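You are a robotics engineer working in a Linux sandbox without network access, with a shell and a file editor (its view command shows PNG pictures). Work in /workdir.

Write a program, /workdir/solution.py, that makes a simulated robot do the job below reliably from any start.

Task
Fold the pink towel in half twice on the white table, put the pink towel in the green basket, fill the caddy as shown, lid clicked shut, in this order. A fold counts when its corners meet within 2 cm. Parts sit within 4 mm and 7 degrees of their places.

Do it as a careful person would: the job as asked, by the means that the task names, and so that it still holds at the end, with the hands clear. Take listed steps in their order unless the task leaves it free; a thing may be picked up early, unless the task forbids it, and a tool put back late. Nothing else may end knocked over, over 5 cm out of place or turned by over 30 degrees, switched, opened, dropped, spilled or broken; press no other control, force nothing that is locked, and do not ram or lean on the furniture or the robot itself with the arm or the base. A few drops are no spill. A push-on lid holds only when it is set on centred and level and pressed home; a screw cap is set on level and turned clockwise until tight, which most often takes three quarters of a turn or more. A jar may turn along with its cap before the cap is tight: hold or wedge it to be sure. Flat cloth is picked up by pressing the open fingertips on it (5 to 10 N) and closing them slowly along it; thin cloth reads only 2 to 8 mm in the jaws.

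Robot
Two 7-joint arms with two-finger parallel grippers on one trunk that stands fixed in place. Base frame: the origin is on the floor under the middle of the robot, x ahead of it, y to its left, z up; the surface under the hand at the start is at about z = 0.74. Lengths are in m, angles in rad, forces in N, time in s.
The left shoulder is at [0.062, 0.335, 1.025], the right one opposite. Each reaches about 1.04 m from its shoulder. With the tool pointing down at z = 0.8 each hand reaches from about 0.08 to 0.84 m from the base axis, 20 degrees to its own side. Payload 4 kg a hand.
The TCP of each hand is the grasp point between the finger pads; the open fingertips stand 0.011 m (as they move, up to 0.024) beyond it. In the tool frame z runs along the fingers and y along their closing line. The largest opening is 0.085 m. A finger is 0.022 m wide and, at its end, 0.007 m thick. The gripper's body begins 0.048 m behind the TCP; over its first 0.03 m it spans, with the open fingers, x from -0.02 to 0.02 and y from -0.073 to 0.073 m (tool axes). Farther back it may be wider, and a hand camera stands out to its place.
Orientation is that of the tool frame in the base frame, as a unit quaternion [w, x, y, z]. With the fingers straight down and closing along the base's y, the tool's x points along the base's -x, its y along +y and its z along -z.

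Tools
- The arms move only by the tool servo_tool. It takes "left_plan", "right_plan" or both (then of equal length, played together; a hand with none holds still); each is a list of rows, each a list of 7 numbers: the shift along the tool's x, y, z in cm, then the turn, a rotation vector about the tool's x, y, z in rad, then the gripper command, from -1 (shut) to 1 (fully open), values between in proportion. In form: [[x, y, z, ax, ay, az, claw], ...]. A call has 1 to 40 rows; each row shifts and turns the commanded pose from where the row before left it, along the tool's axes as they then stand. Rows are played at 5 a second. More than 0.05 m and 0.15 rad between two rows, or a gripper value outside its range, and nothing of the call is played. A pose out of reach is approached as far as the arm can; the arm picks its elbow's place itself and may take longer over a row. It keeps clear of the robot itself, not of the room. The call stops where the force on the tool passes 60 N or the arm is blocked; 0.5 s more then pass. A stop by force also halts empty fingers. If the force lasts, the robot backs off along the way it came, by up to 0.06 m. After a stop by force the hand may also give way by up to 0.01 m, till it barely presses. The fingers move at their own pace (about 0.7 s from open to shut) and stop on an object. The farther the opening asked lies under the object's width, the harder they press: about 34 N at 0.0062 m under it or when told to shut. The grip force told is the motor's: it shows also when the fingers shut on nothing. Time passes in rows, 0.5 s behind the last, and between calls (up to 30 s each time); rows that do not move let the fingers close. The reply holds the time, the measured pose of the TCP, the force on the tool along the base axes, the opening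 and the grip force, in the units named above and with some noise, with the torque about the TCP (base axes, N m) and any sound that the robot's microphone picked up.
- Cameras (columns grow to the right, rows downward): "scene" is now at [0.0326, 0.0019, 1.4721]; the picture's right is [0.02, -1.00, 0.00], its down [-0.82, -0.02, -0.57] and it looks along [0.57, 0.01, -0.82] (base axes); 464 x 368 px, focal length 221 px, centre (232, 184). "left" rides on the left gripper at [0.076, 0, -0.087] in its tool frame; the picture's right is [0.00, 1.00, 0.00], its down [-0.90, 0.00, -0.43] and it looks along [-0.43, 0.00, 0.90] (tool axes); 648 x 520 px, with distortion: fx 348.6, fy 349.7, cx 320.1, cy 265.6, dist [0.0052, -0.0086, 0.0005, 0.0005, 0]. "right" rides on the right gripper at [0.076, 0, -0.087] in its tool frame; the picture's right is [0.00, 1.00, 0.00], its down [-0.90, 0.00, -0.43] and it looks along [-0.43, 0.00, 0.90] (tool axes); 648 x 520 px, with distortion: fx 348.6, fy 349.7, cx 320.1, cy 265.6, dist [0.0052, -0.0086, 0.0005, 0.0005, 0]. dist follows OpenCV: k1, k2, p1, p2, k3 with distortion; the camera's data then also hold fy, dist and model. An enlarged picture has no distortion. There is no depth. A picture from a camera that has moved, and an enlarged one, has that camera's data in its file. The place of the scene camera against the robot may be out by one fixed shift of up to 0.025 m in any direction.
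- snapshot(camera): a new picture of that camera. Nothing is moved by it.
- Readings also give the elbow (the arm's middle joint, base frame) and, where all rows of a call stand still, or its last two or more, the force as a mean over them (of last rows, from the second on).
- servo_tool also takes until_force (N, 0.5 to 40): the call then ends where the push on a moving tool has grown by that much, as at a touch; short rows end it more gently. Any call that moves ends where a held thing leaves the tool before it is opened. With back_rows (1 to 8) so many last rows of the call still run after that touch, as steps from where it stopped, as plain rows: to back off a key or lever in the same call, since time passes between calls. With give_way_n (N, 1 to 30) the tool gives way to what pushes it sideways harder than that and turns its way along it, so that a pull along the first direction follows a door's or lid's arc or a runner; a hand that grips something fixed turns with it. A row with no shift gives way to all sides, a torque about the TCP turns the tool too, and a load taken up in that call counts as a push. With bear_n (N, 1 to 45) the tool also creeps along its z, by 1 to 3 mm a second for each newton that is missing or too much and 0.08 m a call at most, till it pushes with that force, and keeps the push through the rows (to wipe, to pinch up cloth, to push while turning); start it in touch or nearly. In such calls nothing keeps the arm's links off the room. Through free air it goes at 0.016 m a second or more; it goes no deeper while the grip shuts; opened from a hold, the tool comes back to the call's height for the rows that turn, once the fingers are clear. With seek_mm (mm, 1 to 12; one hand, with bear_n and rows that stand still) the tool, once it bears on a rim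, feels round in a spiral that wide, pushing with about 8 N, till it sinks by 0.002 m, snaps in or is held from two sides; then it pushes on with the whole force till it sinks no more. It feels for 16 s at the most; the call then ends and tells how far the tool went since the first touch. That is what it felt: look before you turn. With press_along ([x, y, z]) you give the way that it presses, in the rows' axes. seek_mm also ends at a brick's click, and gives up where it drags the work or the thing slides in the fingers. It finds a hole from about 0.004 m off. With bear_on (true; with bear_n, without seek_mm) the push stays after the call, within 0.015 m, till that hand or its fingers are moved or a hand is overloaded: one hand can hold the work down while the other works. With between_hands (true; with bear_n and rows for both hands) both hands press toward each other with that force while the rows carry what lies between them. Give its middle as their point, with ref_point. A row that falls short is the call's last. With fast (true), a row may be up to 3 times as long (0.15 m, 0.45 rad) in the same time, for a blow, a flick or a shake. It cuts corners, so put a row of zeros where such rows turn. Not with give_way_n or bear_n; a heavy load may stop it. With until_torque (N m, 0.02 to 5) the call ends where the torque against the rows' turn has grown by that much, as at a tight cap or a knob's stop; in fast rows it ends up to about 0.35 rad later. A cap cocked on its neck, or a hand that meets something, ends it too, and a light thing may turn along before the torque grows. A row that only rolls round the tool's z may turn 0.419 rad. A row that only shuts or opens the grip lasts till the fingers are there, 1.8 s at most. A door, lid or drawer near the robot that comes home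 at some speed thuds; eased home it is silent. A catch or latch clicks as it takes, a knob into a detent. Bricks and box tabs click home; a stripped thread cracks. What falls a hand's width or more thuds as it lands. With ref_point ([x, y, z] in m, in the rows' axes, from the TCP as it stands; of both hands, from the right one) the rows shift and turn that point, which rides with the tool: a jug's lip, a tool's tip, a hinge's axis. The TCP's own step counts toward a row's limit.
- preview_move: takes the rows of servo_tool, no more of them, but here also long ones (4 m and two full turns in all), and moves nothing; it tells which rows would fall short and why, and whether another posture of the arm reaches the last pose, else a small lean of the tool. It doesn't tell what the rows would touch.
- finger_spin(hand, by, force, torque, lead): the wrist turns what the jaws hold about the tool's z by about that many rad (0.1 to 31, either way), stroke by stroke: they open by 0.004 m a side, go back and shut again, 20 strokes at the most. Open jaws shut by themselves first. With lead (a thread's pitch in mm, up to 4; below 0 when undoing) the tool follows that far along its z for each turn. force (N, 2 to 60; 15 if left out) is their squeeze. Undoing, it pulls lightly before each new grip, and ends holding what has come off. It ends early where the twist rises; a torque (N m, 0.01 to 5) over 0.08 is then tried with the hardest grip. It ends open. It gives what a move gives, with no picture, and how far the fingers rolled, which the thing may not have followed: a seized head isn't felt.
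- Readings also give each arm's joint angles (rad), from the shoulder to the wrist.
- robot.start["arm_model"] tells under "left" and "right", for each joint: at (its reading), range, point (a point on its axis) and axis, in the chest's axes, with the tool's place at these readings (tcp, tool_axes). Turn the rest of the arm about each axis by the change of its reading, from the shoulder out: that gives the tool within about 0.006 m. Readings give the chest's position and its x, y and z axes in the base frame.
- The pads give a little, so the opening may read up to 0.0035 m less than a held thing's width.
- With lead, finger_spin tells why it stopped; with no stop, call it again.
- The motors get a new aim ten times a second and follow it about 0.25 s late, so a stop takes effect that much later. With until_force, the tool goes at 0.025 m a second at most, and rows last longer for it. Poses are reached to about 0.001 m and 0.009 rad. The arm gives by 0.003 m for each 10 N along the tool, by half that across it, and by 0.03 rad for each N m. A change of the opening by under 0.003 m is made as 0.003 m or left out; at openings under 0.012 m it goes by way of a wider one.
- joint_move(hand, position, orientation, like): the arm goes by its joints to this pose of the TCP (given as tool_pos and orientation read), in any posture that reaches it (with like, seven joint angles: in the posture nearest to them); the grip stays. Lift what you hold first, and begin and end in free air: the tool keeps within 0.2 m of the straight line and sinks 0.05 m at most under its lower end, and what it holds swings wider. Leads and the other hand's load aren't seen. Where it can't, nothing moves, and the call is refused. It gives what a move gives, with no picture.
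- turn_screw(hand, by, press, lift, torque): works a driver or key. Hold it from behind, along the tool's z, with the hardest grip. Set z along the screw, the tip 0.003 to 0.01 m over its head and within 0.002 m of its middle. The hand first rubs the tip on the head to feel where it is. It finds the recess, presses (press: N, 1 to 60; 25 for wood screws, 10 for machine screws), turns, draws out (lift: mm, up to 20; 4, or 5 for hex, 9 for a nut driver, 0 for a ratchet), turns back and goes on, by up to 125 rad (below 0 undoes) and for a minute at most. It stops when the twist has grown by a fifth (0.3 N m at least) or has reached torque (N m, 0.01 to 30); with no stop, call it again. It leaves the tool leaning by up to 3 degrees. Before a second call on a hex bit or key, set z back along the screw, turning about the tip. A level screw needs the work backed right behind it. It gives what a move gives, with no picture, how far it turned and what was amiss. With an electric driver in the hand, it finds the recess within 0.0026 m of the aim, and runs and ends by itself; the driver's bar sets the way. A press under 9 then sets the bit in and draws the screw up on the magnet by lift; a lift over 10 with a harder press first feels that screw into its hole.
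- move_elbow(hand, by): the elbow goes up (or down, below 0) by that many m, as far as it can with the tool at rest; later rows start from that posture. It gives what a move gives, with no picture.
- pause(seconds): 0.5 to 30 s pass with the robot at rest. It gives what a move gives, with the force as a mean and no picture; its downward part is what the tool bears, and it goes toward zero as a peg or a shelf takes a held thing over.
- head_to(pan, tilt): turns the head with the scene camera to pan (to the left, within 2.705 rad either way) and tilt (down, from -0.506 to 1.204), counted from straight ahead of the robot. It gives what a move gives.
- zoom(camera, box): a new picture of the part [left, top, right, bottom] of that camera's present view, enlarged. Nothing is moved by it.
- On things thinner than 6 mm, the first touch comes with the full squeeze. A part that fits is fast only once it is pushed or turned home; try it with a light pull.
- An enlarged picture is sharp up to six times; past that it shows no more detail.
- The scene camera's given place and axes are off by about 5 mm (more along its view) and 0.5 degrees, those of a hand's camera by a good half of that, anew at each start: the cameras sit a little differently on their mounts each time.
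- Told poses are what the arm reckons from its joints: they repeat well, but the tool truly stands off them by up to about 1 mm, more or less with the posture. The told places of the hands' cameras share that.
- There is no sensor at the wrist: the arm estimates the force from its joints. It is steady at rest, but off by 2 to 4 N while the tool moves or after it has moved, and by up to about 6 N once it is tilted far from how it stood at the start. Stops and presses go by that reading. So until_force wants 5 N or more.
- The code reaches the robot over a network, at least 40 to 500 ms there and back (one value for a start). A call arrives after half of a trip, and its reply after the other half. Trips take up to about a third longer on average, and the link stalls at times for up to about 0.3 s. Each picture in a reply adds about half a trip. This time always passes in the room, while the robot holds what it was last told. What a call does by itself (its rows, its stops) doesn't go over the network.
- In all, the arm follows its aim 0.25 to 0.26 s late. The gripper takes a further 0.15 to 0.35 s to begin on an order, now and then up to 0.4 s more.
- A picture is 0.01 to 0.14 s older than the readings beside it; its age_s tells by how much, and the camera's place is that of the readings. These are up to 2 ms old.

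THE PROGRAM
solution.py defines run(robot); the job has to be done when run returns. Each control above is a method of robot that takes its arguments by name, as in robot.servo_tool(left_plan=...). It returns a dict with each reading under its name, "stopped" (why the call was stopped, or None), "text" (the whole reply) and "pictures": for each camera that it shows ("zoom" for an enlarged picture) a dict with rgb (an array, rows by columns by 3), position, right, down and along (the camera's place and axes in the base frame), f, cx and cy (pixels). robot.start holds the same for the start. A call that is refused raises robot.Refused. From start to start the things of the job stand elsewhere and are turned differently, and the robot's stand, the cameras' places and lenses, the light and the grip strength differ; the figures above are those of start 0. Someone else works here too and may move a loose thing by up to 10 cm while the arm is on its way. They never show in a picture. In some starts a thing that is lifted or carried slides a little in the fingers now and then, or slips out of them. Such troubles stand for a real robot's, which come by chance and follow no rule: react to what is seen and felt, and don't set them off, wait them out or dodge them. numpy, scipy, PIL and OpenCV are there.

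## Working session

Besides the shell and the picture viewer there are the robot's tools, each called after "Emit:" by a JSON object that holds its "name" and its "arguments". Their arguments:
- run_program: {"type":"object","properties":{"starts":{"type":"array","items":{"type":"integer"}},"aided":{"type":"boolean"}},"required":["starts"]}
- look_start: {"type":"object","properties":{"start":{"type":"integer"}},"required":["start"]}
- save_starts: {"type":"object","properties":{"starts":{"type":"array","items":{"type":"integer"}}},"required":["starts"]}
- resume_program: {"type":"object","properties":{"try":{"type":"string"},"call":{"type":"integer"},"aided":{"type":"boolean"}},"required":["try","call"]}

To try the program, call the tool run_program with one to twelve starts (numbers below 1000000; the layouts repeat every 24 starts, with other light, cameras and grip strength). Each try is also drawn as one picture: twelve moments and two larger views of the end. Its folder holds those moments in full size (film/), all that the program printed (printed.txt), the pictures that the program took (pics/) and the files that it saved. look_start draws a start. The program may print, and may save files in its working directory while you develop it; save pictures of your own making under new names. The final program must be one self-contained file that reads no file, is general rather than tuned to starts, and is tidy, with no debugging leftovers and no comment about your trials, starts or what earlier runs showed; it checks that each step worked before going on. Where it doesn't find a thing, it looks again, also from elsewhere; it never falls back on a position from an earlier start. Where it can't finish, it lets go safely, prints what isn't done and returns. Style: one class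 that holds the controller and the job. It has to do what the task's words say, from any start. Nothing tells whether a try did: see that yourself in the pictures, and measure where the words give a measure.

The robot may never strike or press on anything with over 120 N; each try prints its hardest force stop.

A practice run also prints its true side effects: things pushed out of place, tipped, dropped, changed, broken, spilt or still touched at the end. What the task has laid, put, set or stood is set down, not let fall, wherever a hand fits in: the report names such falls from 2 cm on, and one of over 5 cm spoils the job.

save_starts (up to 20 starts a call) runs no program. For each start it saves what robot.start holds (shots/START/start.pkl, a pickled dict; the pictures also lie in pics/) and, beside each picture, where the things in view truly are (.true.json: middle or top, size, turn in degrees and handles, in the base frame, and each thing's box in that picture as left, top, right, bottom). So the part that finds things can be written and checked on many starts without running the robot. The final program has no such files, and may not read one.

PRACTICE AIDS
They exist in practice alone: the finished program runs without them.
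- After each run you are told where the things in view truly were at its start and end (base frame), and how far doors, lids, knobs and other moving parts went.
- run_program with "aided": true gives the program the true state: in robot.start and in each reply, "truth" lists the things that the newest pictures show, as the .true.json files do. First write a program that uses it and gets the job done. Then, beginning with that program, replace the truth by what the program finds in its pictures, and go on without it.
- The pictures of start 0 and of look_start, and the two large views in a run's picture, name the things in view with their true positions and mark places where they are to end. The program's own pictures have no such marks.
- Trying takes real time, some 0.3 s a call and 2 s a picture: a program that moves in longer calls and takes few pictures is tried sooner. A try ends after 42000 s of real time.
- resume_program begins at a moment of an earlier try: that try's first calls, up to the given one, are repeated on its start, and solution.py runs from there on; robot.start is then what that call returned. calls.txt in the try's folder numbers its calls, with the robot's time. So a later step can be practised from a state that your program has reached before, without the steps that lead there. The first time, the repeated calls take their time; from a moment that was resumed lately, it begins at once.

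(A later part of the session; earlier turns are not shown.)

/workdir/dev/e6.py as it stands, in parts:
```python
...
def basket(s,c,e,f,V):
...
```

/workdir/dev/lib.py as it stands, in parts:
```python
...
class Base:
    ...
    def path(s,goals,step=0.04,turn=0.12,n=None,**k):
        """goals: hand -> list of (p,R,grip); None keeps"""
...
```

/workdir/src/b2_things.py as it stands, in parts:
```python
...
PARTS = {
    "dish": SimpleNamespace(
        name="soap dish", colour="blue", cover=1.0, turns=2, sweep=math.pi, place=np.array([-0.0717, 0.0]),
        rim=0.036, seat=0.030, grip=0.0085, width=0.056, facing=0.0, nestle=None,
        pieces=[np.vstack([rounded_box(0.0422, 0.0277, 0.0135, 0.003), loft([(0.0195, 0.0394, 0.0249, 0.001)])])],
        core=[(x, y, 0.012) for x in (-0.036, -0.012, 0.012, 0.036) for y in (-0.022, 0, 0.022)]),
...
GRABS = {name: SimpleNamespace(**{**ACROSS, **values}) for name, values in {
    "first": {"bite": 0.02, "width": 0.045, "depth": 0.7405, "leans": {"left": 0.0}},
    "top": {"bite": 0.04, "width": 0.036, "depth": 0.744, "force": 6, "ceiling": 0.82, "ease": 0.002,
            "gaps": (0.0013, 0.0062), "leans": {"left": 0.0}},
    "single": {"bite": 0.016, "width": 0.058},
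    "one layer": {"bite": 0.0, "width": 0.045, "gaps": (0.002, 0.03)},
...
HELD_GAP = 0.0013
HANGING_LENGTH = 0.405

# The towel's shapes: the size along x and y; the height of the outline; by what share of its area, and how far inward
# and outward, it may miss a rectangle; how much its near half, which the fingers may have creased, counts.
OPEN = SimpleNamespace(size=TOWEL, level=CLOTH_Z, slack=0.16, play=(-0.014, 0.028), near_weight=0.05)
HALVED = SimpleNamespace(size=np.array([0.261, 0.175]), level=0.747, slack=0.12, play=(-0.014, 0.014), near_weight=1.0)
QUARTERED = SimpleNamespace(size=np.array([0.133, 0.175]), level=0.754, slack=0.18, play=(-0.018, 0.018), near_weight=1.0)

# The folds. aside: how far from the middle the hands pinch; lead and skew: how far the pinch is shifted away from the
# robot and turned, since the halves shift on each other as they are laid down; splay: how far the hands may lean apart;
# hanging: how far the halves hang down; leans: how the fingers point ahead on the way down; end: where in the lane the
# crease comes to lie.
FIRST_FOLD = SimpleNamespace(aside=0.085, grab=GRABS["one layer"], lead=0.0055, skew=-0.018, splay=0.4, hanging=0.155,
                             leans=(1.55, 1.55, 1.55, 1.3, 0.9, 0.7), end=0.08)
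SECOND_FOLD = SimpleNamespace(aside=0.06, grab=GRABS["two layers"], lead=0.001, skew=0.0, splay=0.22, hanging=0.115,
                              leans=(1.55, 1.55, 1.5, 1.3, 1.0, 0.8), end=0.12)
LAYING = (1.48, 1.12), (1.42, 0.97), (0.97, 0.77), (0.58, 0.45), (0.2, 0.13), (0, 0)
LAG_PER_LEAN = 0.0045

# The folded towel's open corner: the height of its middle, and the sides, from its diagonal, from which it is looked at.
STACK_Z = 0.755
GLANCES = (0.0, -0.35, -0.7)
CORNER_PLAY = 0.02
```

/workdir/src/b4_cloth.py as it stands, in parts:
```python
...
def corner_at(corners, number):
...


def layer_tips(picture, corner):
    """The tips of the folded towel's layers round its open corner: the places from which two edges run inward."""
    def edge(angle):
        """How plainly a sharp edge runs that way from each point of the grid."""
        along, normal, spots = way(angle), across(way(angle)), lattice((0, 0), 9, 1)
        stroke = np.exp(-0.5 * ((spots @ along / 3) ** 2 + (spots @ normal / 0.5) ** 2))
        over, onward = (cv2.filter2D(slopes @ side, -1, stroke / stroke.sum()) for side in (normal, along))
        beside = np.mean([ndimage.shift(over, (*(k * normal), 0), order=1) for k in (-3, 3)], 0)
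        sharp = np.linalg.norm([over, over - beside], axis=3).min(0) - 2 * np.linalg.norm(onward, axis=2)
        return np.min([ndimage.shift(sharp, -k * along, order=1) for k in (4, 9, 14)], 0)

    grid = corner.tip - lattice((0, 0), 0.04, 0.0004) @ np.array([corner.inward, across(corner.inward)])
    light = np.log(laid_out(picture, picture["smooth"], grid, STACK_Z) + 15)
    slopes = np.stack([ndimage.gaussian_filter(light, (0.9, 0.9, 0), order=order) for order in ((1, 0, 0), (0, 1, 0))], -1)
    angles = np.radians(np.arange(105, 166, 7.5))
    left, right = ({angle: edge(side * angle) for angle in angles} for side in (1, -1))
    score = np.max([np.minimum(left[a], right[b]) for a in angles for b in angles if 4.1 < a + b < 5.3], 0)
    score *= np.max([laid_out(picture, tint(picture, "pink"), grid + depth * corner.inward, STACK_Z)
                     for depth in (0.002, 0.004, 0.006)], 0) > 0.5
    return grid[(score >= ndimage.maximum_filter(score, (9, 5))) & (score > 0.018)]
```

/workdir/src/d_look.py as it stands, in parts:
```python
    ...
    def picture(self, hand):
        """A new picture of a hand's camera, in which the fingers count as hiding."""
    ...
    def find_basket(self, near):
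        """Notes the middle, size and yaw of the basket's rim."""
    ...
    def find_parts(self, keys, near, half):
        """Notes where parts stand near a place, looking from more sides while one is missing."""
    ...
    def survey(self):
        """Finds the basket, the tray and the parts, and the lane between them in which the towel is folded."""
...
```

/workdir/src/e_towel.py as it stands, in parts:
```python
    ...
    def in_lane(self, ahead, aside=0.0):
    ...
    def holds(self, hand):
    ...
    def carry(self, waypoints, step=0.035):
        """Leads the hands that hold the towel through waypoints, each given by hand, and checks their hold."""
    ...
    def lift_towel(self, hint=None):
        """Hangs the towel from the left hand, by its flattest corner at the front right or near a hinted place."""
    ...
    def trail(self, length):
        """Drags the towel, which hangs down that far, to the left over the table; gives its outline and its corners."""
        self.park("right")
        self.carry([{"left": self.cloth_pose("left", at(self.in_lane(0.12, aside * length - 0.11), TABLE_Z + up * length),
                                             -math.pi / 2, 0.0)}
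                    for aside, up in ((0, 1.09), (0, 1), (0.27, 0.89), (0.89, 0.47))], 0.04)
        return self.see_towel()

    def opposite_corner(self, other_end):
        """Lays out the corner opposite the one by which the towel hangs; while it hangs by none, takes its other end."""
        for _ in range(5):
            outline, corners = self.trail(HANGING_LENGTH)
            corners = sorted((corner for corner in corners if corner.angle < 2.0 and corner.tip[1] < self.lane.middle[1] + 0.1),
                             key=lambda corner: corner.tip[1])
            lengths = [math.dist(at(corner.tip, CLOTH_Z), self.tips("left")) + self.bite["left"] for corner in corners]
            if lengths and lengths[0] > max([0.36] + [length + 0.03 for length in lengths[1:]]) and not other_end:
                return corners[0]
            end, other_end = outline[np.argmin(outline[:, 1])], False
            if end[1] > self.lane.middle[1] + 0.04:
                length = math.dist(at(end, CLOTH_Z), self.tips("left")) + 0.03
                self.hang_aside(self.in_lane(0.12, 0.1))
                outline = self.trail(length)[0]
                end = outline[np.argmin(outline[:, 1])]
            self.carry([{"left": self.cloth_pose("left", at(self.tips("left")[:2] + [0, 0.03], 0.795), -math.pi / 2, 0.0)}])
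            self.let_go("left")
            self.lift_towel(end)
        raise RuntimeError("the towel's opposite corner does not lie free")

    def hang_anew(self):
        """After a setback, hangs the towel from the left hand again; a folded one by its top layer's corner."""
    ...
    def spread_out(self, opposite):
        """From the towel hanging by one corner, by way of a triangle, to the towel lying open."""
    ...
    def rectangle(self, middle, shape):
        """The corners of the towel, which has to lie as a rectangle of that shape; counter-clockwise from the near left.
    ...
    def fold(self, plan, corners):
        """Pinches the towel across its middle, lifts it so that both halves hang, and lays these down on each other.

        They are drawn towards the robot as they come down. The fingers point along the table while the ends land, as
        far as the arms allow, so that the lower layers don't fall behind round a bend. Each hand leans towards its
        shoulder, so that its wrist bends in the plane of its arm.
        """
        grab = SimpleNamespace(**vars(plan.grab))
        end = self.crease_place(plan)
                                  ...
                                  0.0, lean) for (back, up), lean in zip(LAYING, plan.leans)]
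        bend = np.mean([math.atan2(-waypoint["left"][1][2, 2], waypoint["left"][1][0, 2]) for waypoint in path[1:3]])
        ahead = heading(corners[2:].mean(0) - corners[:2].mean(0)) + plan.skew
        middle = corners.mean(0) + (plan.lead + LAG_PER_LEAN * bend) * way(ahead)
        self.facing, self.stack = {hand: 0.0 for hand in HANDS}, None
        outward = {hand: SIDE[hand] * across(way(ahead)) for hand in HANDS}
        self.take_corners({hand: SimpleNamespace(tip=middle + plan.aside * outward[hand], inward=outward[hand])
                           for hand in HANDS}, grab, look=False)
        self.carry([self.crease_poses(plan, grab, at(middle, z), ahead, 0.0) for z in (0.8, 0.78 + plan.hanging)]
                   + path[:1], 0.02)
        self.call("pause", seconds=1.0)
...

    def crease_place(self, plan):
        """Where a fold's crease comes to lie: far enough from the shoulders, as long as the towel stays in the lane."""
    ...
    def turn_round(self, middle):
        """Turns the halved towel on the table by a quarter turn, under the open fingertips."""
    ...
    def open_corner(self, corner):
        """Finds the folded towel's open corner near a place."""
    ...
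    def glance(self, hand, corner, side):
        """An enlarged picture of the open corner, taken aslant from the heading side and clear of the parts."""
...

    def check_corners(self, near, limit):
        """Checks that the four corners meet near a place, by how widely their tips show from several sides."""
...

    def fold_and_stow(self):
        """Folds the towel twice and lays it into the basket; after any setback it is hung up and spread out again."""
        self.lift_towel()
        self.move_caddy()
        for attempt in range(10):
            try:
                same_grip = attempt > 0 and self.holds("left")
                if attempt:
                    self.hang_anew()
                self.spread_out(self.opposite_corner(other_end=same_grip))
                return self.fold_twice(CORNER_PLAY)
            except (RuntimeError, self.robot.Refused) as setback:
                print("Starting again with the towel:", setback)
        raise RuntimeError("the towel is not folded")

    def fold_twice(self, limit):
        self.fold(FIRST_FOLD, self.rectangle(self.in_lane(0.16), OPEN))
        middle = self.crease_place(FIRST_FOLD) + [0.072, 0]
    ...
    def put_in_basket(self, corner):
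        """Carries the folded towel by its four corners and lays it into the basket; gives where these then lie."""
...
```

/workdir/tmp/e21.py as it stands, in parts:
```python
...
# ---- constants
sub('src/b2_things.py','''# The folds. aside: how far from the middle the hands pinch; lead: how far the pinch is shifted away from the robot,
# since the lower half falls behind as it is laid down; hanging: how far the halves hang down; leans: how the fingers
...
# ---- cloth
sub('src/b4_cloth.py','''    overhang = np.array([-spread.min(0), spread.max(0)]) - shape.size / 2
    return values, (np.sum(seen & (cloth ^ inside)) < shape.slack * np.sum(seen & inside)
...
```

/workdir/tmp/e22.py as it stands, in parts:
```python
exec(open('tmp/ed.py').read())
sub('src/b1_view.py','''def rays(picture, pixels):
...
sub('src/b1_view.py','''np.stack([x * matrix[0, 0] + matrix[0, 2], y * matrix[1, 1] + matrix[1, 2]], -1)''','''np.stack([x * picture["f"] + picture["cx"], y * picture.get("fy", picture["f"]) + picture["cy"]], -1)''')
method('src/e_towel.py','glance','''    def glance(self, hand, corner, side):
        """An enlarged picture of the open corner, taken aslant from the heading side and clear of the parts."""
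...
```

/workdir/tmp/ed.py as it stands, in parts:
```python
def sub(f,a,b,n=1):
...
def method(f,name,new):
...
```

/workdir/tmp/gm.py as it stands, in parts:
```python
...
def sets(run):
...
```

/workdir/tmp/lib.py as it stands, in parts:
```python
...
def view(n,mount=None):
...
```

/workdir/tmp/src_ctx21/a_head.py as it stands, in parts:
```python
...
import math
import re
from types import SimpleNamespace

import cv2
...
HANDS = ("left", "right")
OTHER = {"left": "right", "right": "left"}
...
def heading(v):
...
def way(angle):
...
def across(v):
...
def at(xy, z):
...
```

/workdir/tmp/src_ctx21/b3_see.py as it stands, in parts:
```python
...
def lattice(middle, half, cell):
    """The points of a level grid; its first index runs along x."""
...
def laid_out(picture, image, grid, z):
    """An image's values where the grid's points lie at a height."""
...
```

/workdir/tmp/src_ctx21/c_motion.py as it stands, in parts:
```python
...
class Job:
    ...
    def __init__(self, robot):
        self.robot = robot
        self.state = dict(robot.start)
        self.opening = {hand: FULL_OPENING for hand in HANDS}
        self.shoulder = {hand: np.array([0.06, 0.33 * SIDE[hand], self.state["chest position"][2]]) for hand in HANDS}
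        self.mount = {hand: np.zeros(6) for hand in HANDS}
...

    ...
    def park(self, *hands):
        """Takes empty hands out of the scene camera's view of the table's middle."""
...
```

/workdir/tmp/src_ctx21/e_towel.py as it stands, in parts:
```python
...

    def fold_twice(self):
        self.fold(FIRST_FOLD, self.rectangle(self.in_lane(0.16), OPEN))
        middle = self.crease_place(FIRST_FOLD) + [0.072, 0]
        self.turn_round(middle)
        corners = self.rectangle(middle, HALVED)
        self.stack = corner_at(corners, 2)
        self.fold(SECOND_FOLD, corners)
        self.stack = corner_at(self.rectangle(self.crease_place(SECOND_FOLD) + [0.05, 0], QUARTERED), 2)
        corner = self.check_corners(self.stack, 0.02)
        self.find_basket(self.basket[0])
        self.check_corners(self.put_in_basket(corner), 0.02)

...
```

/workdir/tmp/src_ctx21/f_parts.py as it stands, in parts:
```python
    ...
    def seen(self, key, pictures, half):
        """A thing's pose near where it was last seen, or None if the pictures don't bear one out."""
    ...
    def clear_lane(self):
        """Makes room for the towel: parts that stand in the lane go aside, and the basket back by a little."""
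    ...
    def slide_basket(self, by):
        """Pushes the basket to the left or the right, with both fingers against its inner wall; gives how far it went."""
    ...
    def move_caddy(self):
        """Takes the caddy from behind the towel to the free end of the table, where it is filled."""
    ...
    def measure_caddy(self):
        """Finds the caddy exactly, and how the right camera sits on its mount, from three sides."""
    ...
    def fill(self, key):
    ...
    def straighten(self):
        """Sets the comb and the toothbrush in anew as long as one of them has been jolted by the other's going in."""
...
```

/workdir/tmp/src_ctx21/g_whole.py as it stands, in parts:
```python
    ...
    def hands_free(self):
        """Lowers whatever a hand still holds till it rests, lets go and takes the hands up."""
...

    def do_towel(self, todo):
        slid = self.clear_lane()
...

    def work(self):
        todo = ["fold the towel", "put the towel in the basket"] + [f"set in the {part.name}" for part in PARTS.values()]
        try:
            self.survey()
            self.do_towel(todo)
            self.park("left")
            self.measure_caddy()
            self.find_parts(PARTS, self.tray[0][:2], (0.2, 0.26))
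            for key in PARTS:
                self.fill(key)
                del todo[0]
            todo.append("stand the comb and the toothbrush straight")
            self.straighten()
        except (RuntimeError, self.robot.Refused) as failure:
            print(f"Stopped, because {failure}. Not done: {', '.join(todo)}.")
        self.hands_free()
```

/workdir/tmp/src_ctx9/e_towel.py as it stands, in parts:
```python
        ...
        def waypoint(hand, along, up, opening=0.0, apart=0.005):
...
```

```bash
cd /workdir && cp -r src tmp/src_ctx22 && cat tmp/ed.py dev/build.sh && cat > tmp/e1.py <<'E'
exec(open('tmp/ed.py').read())
T='src/e_towel.py'; B='src/b2_things.py'; C='src/b4_cloth.py'
sub('src/a_head.py','import re\n','import re\nimport time\n',1)
sub(B,'''# The folds. aside: how far from the middle the hands pinch; lead and skew: how far the pinch is shifted away from the
# robot and turned, since the halves shift on each other as they are laid down; splay: how far the hands may lean apart;
# hanging: how far the halves hang down; leans: how the fingers point ahead on the way down; end: where in the lane the
# crease comes to lie.
FIRST_FOLD = SimpleNamespace(aside=0.085, grab=GRABS["one layer"], lead=0.0055, skew=-0.018, splay=0.4, hanging=0.155,''',
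'''# The folds. aside: how far from the middle the hands pinch; lead: how far beyond the outline's middle; splay: how far
# the hands may lean apart; hanging: how far the halves hang down; leans: how the fingers point ahead on the way down;
# end: where in the lane the crease comes to lie.
FIRST_FOLD = SimpleNamespace(aside=0.085, grab=GRABS["one layer"], lead=-0.001, splay=0.4, hanging=0.155,''',1)
sub(B,'lead=0.001, skew=0.0, splay=0.22','lead=0.0035, splay=0.22',1)
sub(B,'LAG_PER_LEAN = 0.0045\n','',1)
sub(B,'"top": {"bite": 0.04,','"top": {"bite": 0.06,',1)
sub(B,'HANGING_LENGTH = 0.405\n','HANGING_LENGTH = 0.405\nCLEAN_BITE = 0.025\n',1)
sub(B,'''# The folded towel's open corner: the height of its middle, and the sides, from its diagonal, from which it is looked at.
STACK_Z = 0.755
GLANCES = (0.0, -0.35, -0.7)
CORNER_PLAY = 0.02''','''# The folded towel's open corner: the height of its middle, the sides from which it is looked at (from its diagonal),
# how far apart its tips may lie, and how far apart the thickness of the layers keeps them at the least.
STACK_Z = 0.755
GLANCES = (0.0, -0.35, -0.7)
CORNER_PLAY = 0.02
LEAST_SPREAD = 0.013

# The real time that the towel may take, and how far apart its corners may lie, on the table and in the basket, up to
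# each share of that time: as it runs out, a fold is kept rather than done again.
TOWEL_TIME = 6600
DEMANDS = {0.45: (CORNER_PLAY, CORNER_PLAY), 0.8: (CORNER_PLAY, 0.03), 0.9: (0.03, 0.035), math.inf: (1.0, 1.0)}''',1)
sub(T,'''        bend = np.mean([math.atan2(-waypoint["left"][1][2, 2], waypoint["left"][1][0, 2]) for waypoint in path[1:3]])
        ahead = heading(corners[2:].mean(0) - corners[:2].mean(0)) + plan.skew
        middle = corners.mean(0) + (plan.lead + LAG_PER_LEAN * bend) * way(ahead)
        self.facing, self.stack = {hand: 0.0 for hand in HANDS}, None
''','''        ahead = heading(corners[2:].mean(0) - corners[:2].mean(0))
        middle = corners.mean(0) + plan.lead * way(ahead)
        self.facing = {hand: 0.0 for hand in HANDS}
''',1)
sub(T,'''                           for hand in HANDS}, grab, look=False)
        self.carry([self.crease_poses''','''                           for hand in HANDS}, grab, look=False)
        self.stack = None
        self.carry([self.crease_poses''',1)
sub(T,'''        """Lays out the corner opposite the one by which the towel hangs; while it hangs by none, takes its other end."""
        for _ in range(5):
''','''        """Lays out the corner opposite the one by which the towel hangs; till one is held well, takes its other end."""
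        for _ in range(7):
            other_end = other_end or self.bite["left"] > CLEAN_BITE
''',1)
sub(T,'''        self.park("right")
        found, turns = [], []
''','''        if shape is not OPEN:
            self.stack = SimpleNamespace(tip=middle + shape.size / 2 * [1, -1], inward=way(0.75 * math.pi))
        self.park("right")
        found, turns = [], []
''',1)
method(T,'check_corners','''    def check_corners(self, near, stage):
        """Checks that the four corners meet near a place, by how their tips show from several sides.

        Across the line of sight they show their distances; along it their heights add to these.
        """
        self.stack = near
        corner = self.stack = self.open_corner(near)
        hand, widths, depths = "left" if corner.tip[1] > 0.09 else "right", [0.0], []
        self.park(OTHER[hand])
        for side in heading(-corner.inward) + np.array(GLANCES):
            tips = layer_tips(self.glance(hand, corner, side), corner)
            widths.append(np.ptp(tips @ across(way(side))) - 0.001 if len(tips) else 0.0)
            depths.append(np.ptp(tips @ way(side)) - 0.015 if len(tips) else 0.0)
        self.park("right")
        self.spread = max(*widths, np.median(depths))
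        if self.spread < LEAST_SPREAD:
            self.spread = 2 * CORNER_PLAY
            print("Not all of the towel's corners are to be seen.")
        else:
            print(f"The towel's corners lie {1000 * self.spread:.0f} mm apart.")
        if self.spread > next(limits[stage] for share, limits in DEMANDS.items() if self.time_used() < share):
            raise RuntimeError("its corners do not meet")
        return corner

    def time_used(self):
        return (time.monotonic() - self.began) / TOWEL_TIME
''')
method(T,'fold_and_stow','''    def fold_and_stow(self):
        """Folds the towel twice and lays it into the basket; after any setback it is hung up and spread out again."""
        self.lift_towel()
        self.move_caddy()
        for attempt in range(30):
            try:
                same_grip = attempt > 0 and self.holds("left")
                if attempt:
                    self.hang_anew()
                self.spread_out(self.opposite_corner(other_end=same_grip))
                return self.fold_twice()
            except (RuntimeError, self.robot.Refused) as setback:
                print("Setback with the towel:", setback)
            if self.time_used() > 1:
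                break
        raise RuntimeError("the towel could not be folded in time")
''')
method(T,'fold_twice','''    def fold_twice(self):
        self.fold(FIRST_FOLD, self.rectangle(self.in_lane(0.16), OPEN))
        middle = self.crease_place(FIRST_FOLD) + [0.072, 0]
        self.turn_round(middle)
        self.fold(SECOND_FOLD, self.rectangle(middle, HALVED))
        corners = self.rectangle(self.crease_place(SECOND_FOLD) + [0.05, 0], QUARTERED)
        corner = self.check_corners(corner_at(corners, 2), stage=0)
        self.find_basket(self.basket[0])
        self.check_corners(self.put_in_basket(corner), stage=1)
''')
sub(C,'''    grid = corner.tip - lattice((0, 0), 0.04, 0.0004) @ np.array([corner.inward, across(corner.inward)])
''','''    grid = corner.tip - lattice((-0.02, 0), (0.045, 0.04), 0.0004) @ np.array([corner.inward, across(corner.inward)])
''',1)
sub('src/c_motion.py','''        self.state = dict(robot.start)
''','''        self.state = dict(robot.start)
        self.began, self.spread = time.monotonic(), math.inf
''',1)
E
python3 tmp/e1.py && grep -n "def lattice" -A8 src/*.py && grep -n "def laid_out" -A5 src/*.py
```

```text
def sub(f,a,b,n=1):
    p='/workdir/src/'+f if '/' not in f else f; s=open(p).read()
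    assert s.count(a)>=1,(f,a)
    assert n!=1 or s.count(a)==1,(f,a,s.count(a))
    open(p,'w').write(s.replace(a,b))
def method(f,name,new):
    import re
    p='/workdir/src/'+f if '/' not in f else f; s=open(p).read()
    m=re.search(r'^( *)def '+name+r'\(',s,re.M); ind=m[1]
    o=s.index('\n',m.end())+1
    e=re.search(r'^ {0,%d}[^ \n]'%len(ind),s[o:],re.M)
    end=o+e.start() if e else len(s)
    tail=s[m.start():end]; trail=tail[len(tail.rstrip('\n')):]
    open(p,'w').write(s[:m.start()]+(new.strip('\n')+trail if new.strip() else '')+s[end:])
#!/bin/bash
cd /workdir; if [ $# -gt 0 ]; then (cat src/[a-y]*_*.py dev/dbg.py; echo "TAG='$(date +%s)'"; cat "$@") > solution.py; else cat src/*.py > solution.py; fi; python3 -m py_compile solution.py
src/b3_see.py:88:def lattice(middle, half, cell):
src/b3_see.py-89-    """The points of a level grid; its first index runs along x."""
src/b3_see.py-90-    steps = [np.arange(-h, h + cell / 2, cell) for h in np.broadcast_to(half, 2)]
src/b3_see.py-91-    return np.stack(np.meshgrid(middle[0] + steps[0], middle[1] + steps[1], indexing="ij"), -1)
src/b3_see.py-92-
src/b3_see.py-93-
src/b3_see.py-94-def laid_out(picture, image, grid, z):
src/b3_see.py-95-    """An image's values where the grid's points lie at a height."""
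src/b3_see.py-96-    return sample(image, project(picture, np.dstack([grid, np.full(grid.shape[:2], z)])))
src/b3_see.py:94:def laid_out(picture, image, grid, z):
src/b3_see.py-95-    """An image's values where the grid's points lie at a height."""
src/b3_see.py-96-    return sample(image, project(picture, np.dstack([grid, np.full(grid.shape[:2], z)])))
src/b3_see.py-97-
src/b3_see.py-98-
src/b3_see.py-99-def best_votes(grid, yaws, ballots, count):
```

```bash
cd /workdir && cat > tmp/e2.py <<'E'
exec(open('tmp/ed.py').read())
T='src/e_towel.py'; B='src/b2_things.py'; C='src/b4_cloth.py'; G='src/g_whole.py'
sub('src/c_motion.py','self.began, self.spread = time.monotonic(), math.inf','self.began = time.monotonic()')
sub(B,'math.inf: (1.0, 1.0)}','math.inf: (math.inf,) * 2}')
sub(T,'''        self.spread = max(*widths, np.median(depths))
        if self.spread < LEAST_SPREAD:
            self.spread = 2 * CORNER_PLAY
            print("Not all of the towel's corners are to be seen.")
        else:
            print(f"The towel's corners lie {1000 * self.spread:.0f} mm apart.")
        if self.spread > next(''','''        corner.spread = max(*widths, np.median(depths))
        if corner.spread < LEAST_SPREAD:
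            corner.spread = math.inf
            print("Not all of the towel's corners are to be seen.")
        else:
            print(f"The towel's corners lie {1000 * corner.spread:.0f} mm apart.")
        if corner.spread > next(''')
sub(T,'"right", [0.0], []','"right", [], []')
sub(T,'''    def fold_twice(self):
''','''    def fold_twice(self):
        """Folds the open towel twice and lays it into the basket; gives how far apart its corners lie there."""
''')
sub(T,'        self.check_corners(self.put_in_basket(corner), stage=1)\n','        return self.check_corners(self.put_in_basket(corner), stage=1).spread\n')
sub(C,'''    return grid[(score >= ndimage.maximum_filter(score, (9, 5))) & (score > 0.018)]''','''    score *= ndimage.minimum_filter(laid_out(picture, picture["open"], grid, STACK_Z), 15) > 0.99
    return grid[(score >= ndimage.maximum_filter(score, (9, 5))) & (score > 0.018)]''')
method(G,'do_towel','''    def do_towel(self):
        """Folds and stows the towel in a lane that is cleared for it; tells whether its corners meet."""
        slid = self.clear_lane()
        try:
            return self.fold_and_stow() <= CORNER_PLAY
        finally:
            self.hands_free()
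            if slid > 0.03:
                self.slide_basket(-slid)
''')
method(G,'work','''    def work(self):
        todo = {"fold": "fold the towel twice so that its corners meet", "stow": "put the towel in the basket",
                **{key: f"set in the {part.name}" for key, part in PARTS.items()},
                "straighten": "stand the comb and the toothbrush straight"}
        try:
            self.survey()
            if self.do_towel():
                del todo["fold"]
            del todo["stow"]
            self.park("left")
            self.measure_caddy()
            self.find_parts(PARTS, self.tray[0][:2], (0.2, 0.26))
            for key in PARTS:
                self.fill(key)
                del todo[key]
            self.straighten()
            del todo["straighten"]
        except (RuntimeError, self.robot.Refused) as failure:
            print(f"Stopped, because {failure}.")
        self.hands_free()
        print(f"Not done: {', '.join(todo.values())}." if todo else "The job is done.")
''')
E
python3 tmp/e2.py && cat > tmp/gm4.py <<'E'
exec(open('tmp/gm.py').read().split("if __name__=='__main__':\n    S")[0])
for d,cv,g in sets(sys.argv[1]):
    W=[];D=[]
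    for f,(tip,inw,side,ids) in g[-3:]:
        p=view(f); c=np.array(TT(p['truth'],'pink towel')['own_corners']); t=layer_tips(p,SimpleNamespace(tip=tip,inward=inw))
        W.append(np.ptp(t@across(way(side)))-0.001 if len(t) else 0); D.append(np.ptp(t@way(side))-0.015 if len(t) else 0)
    print(d[5:],cv[-19:-16],np.round(np.array(W)*1000),np.round(np.array(D)*1000),'-> %.0f'%(1000*max(*W,np.median(D))),'true %.0f'%(1000*max(math.dist(a[:2],b[:2]) for a in c for b in c)))
E
python3 tmp/gm4.py 078; cat src/f_parts.py
```

```text
078_start12 164 [17. 15. 30.] [35. 36. 35.] -> 35 true 38
078_start16 160 [33. 37.  5.] [ 6. -5. 29.] -> 37 true 52
078_start19 167 [27. 18.  5.] [27. 34. 33.] -> 33 true 38
078_start2 170 [12.  7.  7.] [42. 44. -4.] -> 42 true 32
078_start2 213 [42. 37. 11.] [12. -0.  4.] -> 42 true 34
078_start23 177 [14.  3. -1.] [ 24.  28. -15.] -> 24 true 49
078_start23 220 [ 1.  0. 18.] [-11. -12.  37.] -> 18 true 48
078_start3 183 [27. 32. 35.] [21. 13. 13.] -> 35 true 39
078_start4 171 [11.  2.  6.] [21. 25. 29.] -> 25 true 43
078_start4 206 [ 9.  8. 15.] [34. 33. 29.] -> 33 true 44
078_start5 241 [31. 40. 30.] [27. 21. 19.] -> 40 true 48
    # ------------------------------------------------------------------ taking and moving things

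    def ground(self, key, xy):
        """The height at which a thing's foot stands at a place."""
        if key in PARTS and self.caddy is not None and math.dist(seated(PARTS[key], self.caddy)[0][:2], xy[:2]) < 0.02:
            return TABLE_Z + PARTS[key].seat
        on_tray = key != "caddy" and np.all(np.abs(placed(inverse(self.tray), at(xy, 0))[:2]) < TRAY / 2)
        return TRAY_Z if on_tray else TABLE_Z

    def surroundings(self, key):
        """Points on every thing but one, by thing."""
        poses = {**self.loose, **{other: seated(PARTS[other], self.caddy) for other in self.filled}}
        return {other: placed(pose, skin(THINGS[other])) for other, pose in poses.items()
                if THINGS[other].name != THINGS[key].name}

    def seen(self, key, pictures, half):
        """A thing's pose near where it was last seen, or None if the pictures don't bear one out."""
        part, near = THINGS[key], self.loose[key][0]
        if key == "caddy":
            pose, share, count = find_caddy(pictures[-1:], near, half)
            return pose if share > 0.45 and count > 70 else None
        if part.nestle and self.ground(key, near) == TABLE_Z + part.seat:
            return self.leaning(key, pictures)
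        pose, belief = find_part(part, pictures, near, half, self.ground(key, near))
        if belief < 0.25:
            return None
        yaw, sway = heading((self.tray if part.nestle else pose)[1][:, 0]), 0.015 * (key == "comb")
        return part_fit(part, pictures, standing(pose[0], self.ground(key, pose[0]), yaw),
                        (0.003, 0.003, 0, sway, sway, 0.1 * (part.sweep > 0 and not part.nestle)), reaches=(6, 4, 3, 3))[0]

    def leaning(self, key, pictures):
        """The pose of the comb or the toothbrush, which may lean in its hole, or None if it isn't there."""
        part, goal = PARTS[key], seated(PARTS[key], self.caddy)
        rim = goal[0] + (part.rim - part.seat) * UP, goal[1]
        fits = [part_fit(part, pictures, composed(goal, (at([0, 0.03 * lean], 0), turn([lean, 0, 0]))),
                         (0.002, 0.002, 0, 0.06, 0.06 * (key == "brush"), 0), pivot=rim, reaches=(12, 8, 5, 3))
                for lean in (0.0, -0.06, 0.06, 0.12)]
        pose, _, share, _ = max(fits, key=lambda fit: fit[3])
        return pose if share > 0.15 else None

    def best_grip(self, key):
        """How the fingers have most room round a thing: their turn against it, their waypoint, the nearest neighbour."""
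        thing, pose = THINGS[key], self.loose[key]
        others = {other: columns(points) for other, points in self.surroundings(key).items()
                  if np.linalg.norm((points - pose[0])[:, :2], axis=1).min() < 0.14}
        flat, options = thing.turns == 2 or key == "comb", []
        pitches = (-0.4, -0.2) if key in LYING else (0, 0.2, -0.2, 0.4, -0.4) if flat else (0,)
        for angle, offset, slack, pitch in itertools.product(
                thing.facing + np.linspace(0, 2 * math.pi, thing.turns or 16, endpoint=False),
                (0, 0.012, -0.012) if flat else (0,), (0.024, 0.012), pitches):
            yaw, tips = heading(pose[1][:, 0]) + angle, placed(pose, [offset, 0, thing.grip])
            lifted = self.reaching("right", tips + 0.06 * UP, yaw, pitch * way(yaw), thing.width, way(yaw))[:2]
            tilt, roll = np.linalg.norm(lifted[1][:2, 2]), abs(self.roll("right", *lifted))
            grip = (tips + 0.011 * tilt * UP - fingertip(thing.width) * lifted[1][:, 2], lifted[1],
                    min(thing.width + slack, FULL_OPENING))
            space, neighbour = min([(0.01, "")] + [(room(*grip, points), other) for other, points in others.items()])
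            cost = (0.3 * abs(offset) - 0.2 * slack - space + 0.025 * abs(tilt + pitches[0]) + 0.0003 * roll
                    + max(self.posture("right", *lifted)[1], 0) + 0.2 * max(roll - WRIST_ROLL, 0))
            options.append(SimpleNamespace(cost=cost, angle=angle, grip=grip, space=space, neighbour=neighbour))
        return min(options, key=lambda option: option.cost)

    def locate(self, key):
        """Looks at a thing from the side on which the fingers will close, and from further sides if need be."""
        pose = self.loose[key]
        outward = heading(pose[0] - self.shoulder["right"])
        yaw = outward + wrap(heading(self.best_grip(key).grip[1][:, 1]) - outward, math.pi)
        for distance, angle, half in ((0.3, yaw, 0.13), (0.4, outward, 0.22), (0.4, outward + 1.2, 0.3)):
            picture = self.look("right", pose[0] + 0.5 * THINGS[key].grip * UP, distance, angle,
                                -0.2 * (key == "tube"))
            found = self.seen(key, [picture], half)
            if found is not None:
                self.loose[key] = found
                return [picture]
        raise RuntimeError(f"the {THINGS[key].name} does not stand where it can be seen")

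    def close_in(self, key, aside):
        """Brings the open fingers down round a thing; gives its turn against them, or None if it isn't between them."""
        pictures = self.locate(key)
        plan = self.best_grip(key)
        if plan.space < 0.002 and plan.neighbour in ("mug", "tube") and plan.neighbour in self.loose:
            self.set_aside(plan.neighbour)
            return None
        place, axes, opening = plan.grip
        over = max(skin(THINGS[key])[:, 2].max() - THINGS[key].grip + 0.035, 0.07) * UP
        self.swing("right", place + over, axes, opening)
        self.follow({"right": [self.within_reach(place + over, axes)]}, step=0.03)
        pictures.append(self.picture("right"))
        found = self.seen(key, pictures, 0.015)
        if found is None or math.dist(found[0][:2], self.loose[key][0][:2]) > 0.015:
            return None
        if THINGS[key].turns == 0:
            found = (found[0], self.loose[key][1])
        self.loose[key] = found
        plan = self.best_grip(key)
        place, axes, opening = plan.grip
        place = place + aside * axes[:, 1]
        self.follow({"right": [self.within_reach(place + over, axes, opening), (place + over - 0.025 * UP, axes, None)]})
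        self.move("right", place, step=0.005, until_force=8)
        down = self.pose("right")[0][2] - place[2] < 0.007
        if down and (key in LYING or self.still_there(key, self.loose[key], pictures[-1])):
            return plan.angle
        self.shift("right", over, step=0.02)
        return None

    def still_there(self, key, pose, before):
        """Whether a new picture shows a thing in its pose about as plainly as an earlier one did."""
        picture = self.picture("right")
        if key == "caddy":
            found, share, _ = caddy_fit([picture], pose)
            return share > 0.3 and math.dist(found[0], pose[0]) < 0.008
        others = [placed(seated(PARTS[other], self.caddy), piece) for other in self.filled if PARTS[other].nestle
                  for piece in PARTS[other].pieces]
        poses = [(pose[0] + aside * self.pose("right")[1][:, 1], pose[1]) for aside in (-0.002, 0.0, 0.002)]
        now, then = (max(likeness(THINGS[key], [view], near) for near in poses)
                     for view in (hidden(picture, others), hidden(before, others)))
        return now > min(0.2, 0.5 * then - 0.1)

    def pick(self, key):
        """Takes a thing in the right hand and lifts it; gives its pose in the tool frame."""
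        thing = THINGS[key]
        for aside in (0.0, 0.0, 0.004, -0.004):
            angle = self.close_in(key, aside)
            if angle is not None:
                break
        else:
            raise RuntimeError(f"the fingers do not get round the {thing.name}")
        jaws, upward = self.pose("right")[1][:, 1], self.loose[key][1][:, 2]
        if abs(upward @ jaws) > 0.03:
            self.shift("right", -(upward @ jaws) * (thing.grip - 0.025) * jaws, step=0.004)
        self.move("right", opening=0.0, rest=1)
        gripped_at = self.pose("right")
        place, axes = composed(inverse(gripped_at), self.loose[key])
        pitch = math.atan2(-axes[0, 2], -axes[2, 2])
        square = turn([0, pitch, 0]) @ tool_axes(0) @ turn([0, 0, -(thing.facing if key in PARTS else angle)])
        held = (place + thing.grip * axes[:, 2]) * [1, 0, 1] - thing.grip * square[:, 2], square
        if abs(self.gap("right") - thing.width) < 0.006:
            self.shift("right", 0.06 * composed(gripped_at, held)[1][:, 2], step=0.015)
        if self.gap("right") < 0.4 * thing.width or self.pose("right")[0][2] < gripped_at[0][2] + 0.04:
            self.release(key)
            raise RuntimeError(f"the {thing.name} did not stay between the fingers")
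        self.loose[key] = composed(gripped_at, held)
        return held

    def within_reach(self, place, axes, opening=None):
        """A waypoint of the right hand, leant a little if the arm doesn't reach it as it is."""
        opening = self.opening["right"] if opening is None else opening
        return self.reaching("right", place + fingertip(opening) * axes[:, 2], *yaw_and_lean(axes), opening)

    def bring(self, key, held, pose, **options):
        """Takes the held thing to a pose, or till it touches, and checks that it is still in the hand."""
        self.follow({"right": [self.within_reach(*composed(pose, inverse(held)))]}, **options)
        if self.gap("right") < 0.4 * THINGS[key].width:
            self.loose[key] = standing(composed(self.pose("right"), held)[0], TABLE_Z, heading(pose[1][:, 0]))
            raise RuntimeError(f"the {THINGS[key].name} slipped")

    def convey(self, key, held, goal):
        """Carries the held thing over all that stands on the way, to above a goal."""
        start = composed(self.pose("right"), held)
        points = np.vstack([start[0], goal[0], *self.surroundings(key).values()])
        line = np.linspace(start[0], goal[0], 20)
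        near = np.linalg.norm(points[:, None, :2] - line[:, :2], axis=2).min(1) < 0.1 + 0.08 * (key == "caddy")
        height = points[near, 2].max() + 0.025
        inward = 0.08 * (key == "caddy") * unit((self.shoulder["right"] - start[0]) * [1, 0, 0])
        self.bring(key, held, (at(start[0] + inward, height), start[1]), step=0.03)
        self.bring(key, held, (at(goal[0], height), goal[1]))

    def release(self, key):
        self.move("right", opening=min(max(THINGS[key].width, self.gap("right")) + 0.016, FULL_OPENING), rest=1)
        self.shift("right", 0.07 * UP, step=0.02)

    def set_down(self, key, held, goal):
        self.convey(key, held, goal)
        self.bring(key, held, (goal[0] + 0.05 * UP, goal[1]))
        self.bring(key, held, (goal[0] - 0.005 * UP, goal[1]), step=0.004, until_force=7 + 3 * (key == "caddy"))
        self.release(key)
        self.loose[key] = goal

    def with_retries(self, key, step):
        """Picks a thing up and does a step with it; where that fails, the thing goes back and is picked up anew."""
        for _ in range(6):
            origin = None
            try:
                held = self.pick(key)
                origin = self.loose[key]
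                return step(held)
            except RuntimeError as setback:
                print("Trying again:", setback)
                if origin is not None and self.holds("right"):
                    self.set_down(key, held, origin)
                self.hands_free()
                if "lying " + key in LYING:
                    self.stand_up(key, "lying " + key)
        raise RuntimeError(f"the {THINGS[key].name} is not in its place")

    def stand_up(self, key, lying):
        """As long as a part is seen to have fallen over, takes it by its flanks and stands it on the free table."""
        spot = self.caddy_spot + [0.15, 0.08] if self.caddy is None else self.in_lane(0.2, -0.05)
        goal = standing(spot, TABLE_Z, heading(spot - self.shoulder["right"][:2]) + math.pi / 2)
        basket = placed(standing(self.basket[0], TABLE_Z, self.basket[2]), block((-0.12, 0.12), (-0.135, 0.135), (0, 0.04)))
        for _ in range(3):
            near = self.loose[key][0]
            pictures = [hidden(self.look("right", near, 0.4, yaw), [basket]) for yaw in (0.0, -1.2)]
            pose, belief = find_part(THINGS[lying], pictures, near, 0.22, self.ground(lying, near))
            if belief < 0.65:
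                return
            self.loose[lying] = self.loose[key] = pose
            try:
                self.set_down(key, composed(self.pick(lying), THINGS[lying].upright), goal)
            except RuntimeError as setback:
                print("Trying again:", setback)
                self.hands_free()
            del self.loose[lying]

    def set_aside(self, key):
        """Stands a part on the free table behind the caddy's place."""
        spots = [self.caddy_spot + [0.15, aside] for aside in (0.08, -0.02)]
        others = np.vstack(list(self.surroundings(key).values()) or [[0, 0, 0]])[:, :2]
        spot = max(spots, key=lambda xy: min(np.linalg.norm(others - xy, axis=1).min(), 0.09))
        self.with_retries(key, lambda held: self.set_down(key, held, standing(spot, TABLE_Z, -math.pi / 2)))

    def clear_lane(self):
        """Makes room for the towel: parts that stand in the lane go aside, and the basket back by a little."""
        for key in ("mug", "tube"):
            if key in self.loose and self.loose[key][0][1] > self.lane.middle[1] + self.nearer()[1] - 0.27:
                self.set_aside(key)
        self.park("right")
        lack = TOWEL[1] + sum(LANE_MARGINS) + 0.035 - (self.lane.left - self.lane.right)
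        return self.slide_basket(min(lack, 0.095)) if lack > 0.005 else 0.0

    def slide_basket(self, by):
        """Pushes the basket to the left or the right, with both fingers against its inner wall; gives how far it went."""
        middle, size, yaw = self.basket
        side = across(way(yaw)) * np.sign(by)
        wall = middle + side * (size[1] / 2 - 0.018)
        start, end = (self.reaching("left", at(place, RIM_Z - 0.012), yaw - math.pi / 2, 0.35 * side * (by > 0),
                                    FULL_OPENING)
                      for place in (wall - 0.012 * side, wall + [0, by]))
        self.swing("left", *start)
        self.move("left", start[0] + 0.04 * UP, start[1])
        if self.move("left", *start, step=0.005, until_force=8) is None:
            self.move("left", *end, step=0.005, until_force=15)
        self.shift("left", at(-0.006 * side, 0.06), step=0.02)
        self.find_basket(middle + [0, by])
        self.mark_lane()
        return self.basket[0][1] - middle[1]

    def move_caddy(self):
        """Takes the caddy from behind the towel to the free end of the table, where it is filled."""
        self.loose["caddy"] = standing(self.in_lane(0.22, -0.03), TABLE_Z, 0.0)
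        goal = standing(self.caddy_spot, TABLE_Z, -math.pi / 2)
        self.with_retries("caddy", lambda held: self.set_down("caddy", held, goal))
        self.park("right")

    # ------------------------------------------------------------------ filling the caddy

    def measure_caddy(self):
        """Finds the caddy exactly, and how the right camera sits on its mount, from three sides."""
        self.locate("caddy")
        pose = self.loose["caddy"]
        pictures = [self.look("right", pose[0] + CADDY[2] * UP, 0.25, yaw, 0.3) for yaw in (math.pi / 2, 0, -math.pi / 2)]
        pose, mount, share, _ = fitted(pictures, caddy_matches, (at(pose[0], TABLE_Z), pose[1]),
                                       (0.005, 0.005, 0, 0, 0, 0.05), mount_doubt=(0.003,) * 3 + (0.005,) * 3)
        if share < 0.5:
            raise RuntimeError("the caddy's edges are not clear")
        self.caddy = self.loose["caddy"] = pose
        self.mount["right"] += mount

    def watch_caddy(self, picture, play):
        """Notes where the caddy is now, if it has moved by more than play; it looks all over the picture if need be."""
        pose, share, count = caddy_fit([picture], self.caddy, self.filled)
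        if share < 0.5:
            pose, share, count = max((pose, share, count), find_caddy([picture], self.caddy[0], 0.12, self.filled),
                                     key=lambda candidate: candidate[1] * candidate[2])
        if share > 0.35 and count >= 20 and math.dist(pose[0][:2], self.caddy[0][:2]) > play:
            self.caddy = self.loose["caddy"] = (at(pose[0], TABLE_Z), pose[1])

    def in_hand(self, key, held):
        """The held part's pose in the tool frame as a new picture shows it, which also shows the caddy.

        A tall part counts as sliding only along the fingers, since the camera sees it too nearly end-on to tell more.
        """
        part, picture, tool = PARTS[key], self.picture("right"), self.pose("right")
        before = [placed(seated(PARTS[other], self.caddy), piece) for other in self.filled for piece in PARTS[other].pieces
                  if (PARTS[other].place - part.place) @ way(part.facing) > 0.02]
        tall = part.grip > 0.05
        fits = [part_fit(part, [hidden(picture, before)], composed(tool, held),
                         (play, 0.0005, 0.004, 0.003, 0.006 * tall, 0.01), pivot=tool, reaches=(14, 8, 5, 3, 3))
                for play in ((0.0,) if tall else (0.0, 0.005))]
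        pose, _, share, _ = fits[-1] if fits[-1][2] > fits[0][2] + 0.15 else fits[0]
        self.watch_caddy(hidden(picture, [placed(pose, piece) for piece in part.pieces], 6), 0.0035 * (key == "brush"))
        return composed(inverse(tool), pose) if share > 0.3 else held, picture

    def over_place(self, key, height, ahead=0.0, nestle=None):
        """The pose of a part over its place in the caddy; ahead counts towards the camera."""
        part, (aside, lean) = PARTS[key], nestle or (0.0, 0.0)
        return composed(self.caddy, (at(part.place + ahead * way(part.facing) + [0, aside], height), turn([lean, 0, 0])))

    def insert(self, key, held):
        """Sets the held part into its place; where it meets the rim, it is lifted and tried a little further on."""
        part = PARTS[key]
        self.convey(key, held, self.over_place(key, 0.07))
        for height in (0.05, 0.016):
            held = self.in_hand(key, held)[0]
            self.bring(key, held, self.over_place(key, max(composed(self.pose("right"), held)[0][2] - TABLE_Z - 0.02, 0)))
            self.bring(key, held, self.over_place(key, part.rim + height), step=0.005 + 0.02 * (height > 0.02))
        for ahead in (0.0, 0.0, 0.002, -0.002, 0.004, -0.004, 0.006, -0.006):
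            held = self.in_hand(key, held)[0]
            self.bring(key, held, self.over_place(key, part.rim + 0.01, ahead), step=0.004)
            if part.nestle:
                self.bring(key, held, self.over_place(key, part.seat + 0.012, ahead), step=0.002, until_force=7)
            if not part.nestle or composed(self.pose("right"), held)[0][2] < TABLE_Z + part.seat + 0.016:
                if part.nestle:
                    self.bring(key, held, self.over_place(key, part.seat + 0.011, ahead, part.nestle), step=0.002)
                self.bring(key, held, self.over_place(key, part.seat - 0.008, ahead, part.nestle), step=0.002, until_force=7)
                held, picture = self.in_hand(key, held)
                if composed(self.pose("right"), held)[0][2] < TABLE_Z + (part.rim + part.seat) / 2:
                    self.release(key)
                    return picture
            self.bring(key, held, self.over_place(key, part.rim + 0.016, ahead), step=0.005)
        raise RuntimeError(f"the {part.name} does not go in")

    def press_lid(self):
        """Presses the lid home with the fingertips, till it clicks."""
        self.move("right", opening=0.02)
        place, axes, _ = self.reaching("right", self.over_place("lid", PARTS["lid"].seat + 0.029)[0],
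                                       heading(self.caddy[1][:, 0]), opening=0.02)
        self.move("right", place, axes, step=0.02)
        self.move("right", place - 0.025 * UP, step=0.001, until_force=40)
        if "snap" not in self.heard:
            self.move("right", place - 0.022 * UP, step=0.001)
        self.move("right", place + 0.06 * UP, step=0.02)
        self.move("right", place + 0.06 * UP)
        if "snap" not in self.heard:
            raise RuntimeError("the lid did not click")

    def stands_straight(self, key):
        """Whether the comb or the toothbrush leans so little that its middle is in its place; notes it as loose if not."""
        pose = self.leaning(key, [self.look("right", placed(self.caddy, [0.02, -0.02, 0.05]), 0.33, 0.0)])
        if pose is not None and np.linalg.norm(pose[1][:2, 2]) < MOST_LEAN[key]:
            return True
        self.loose[key] = pose or seated(PARTS[key], self.caddy)
        return False

    def check_seat(self, key, before):
        """Checks that a part that was let go has stayed in its place, and measures those that have play there."""
        part = PARTS[key]
        goal = self.loose[key] = seated(part, self.caddy)
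        if not (self.stands_straight(key) if part.nestle else self.still_there(key, goal, before)):
            raise RuntimeError(f"the {part.name} does not sit in its place")
        if part.cover == 1:
            pose, _, share, _ = part_fit(part, [self.picture("right")], goal, (0.004, 0.004, 0, 0, 0, 0.1 * part.turns))
            if share > 0.5 and (math.dist(pose[0], goal[0]) > 0.0037 or pose[1][:, 0] @ goal[1][:, 0] < math.cos(0.11)):
                self.loose[key] = pose
                raise RuntimeError(f"the {part.name} sits askew")

    def fill(self, key):
        def step(held):
            self.heard = ""
            self.check_seat(key, self.insert(key, held))
            if key == "lid":
                self.press_lid()

        if key not in self.loose and self.find_parts([key], self.tray[0][:2], 0.3):
            raise RuntimeError(f"the {PARTS[key].name} is not to be found")
        self.with_retries(key, step)
        del self.loose[key]
        self.filled.append(key)

    def straighten(self):
        """Sets the comb and the toothbrush in anew as long as one of them has been jolted by the other's going in."""
        for key in ("comb", "brush") * 2:
            if self.stands_straight(key):
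                return
            self.filled.remove(key)
            self.fill(key)
        raise RuntimeError("the comb and the toothbrush do not both stay straight")
```

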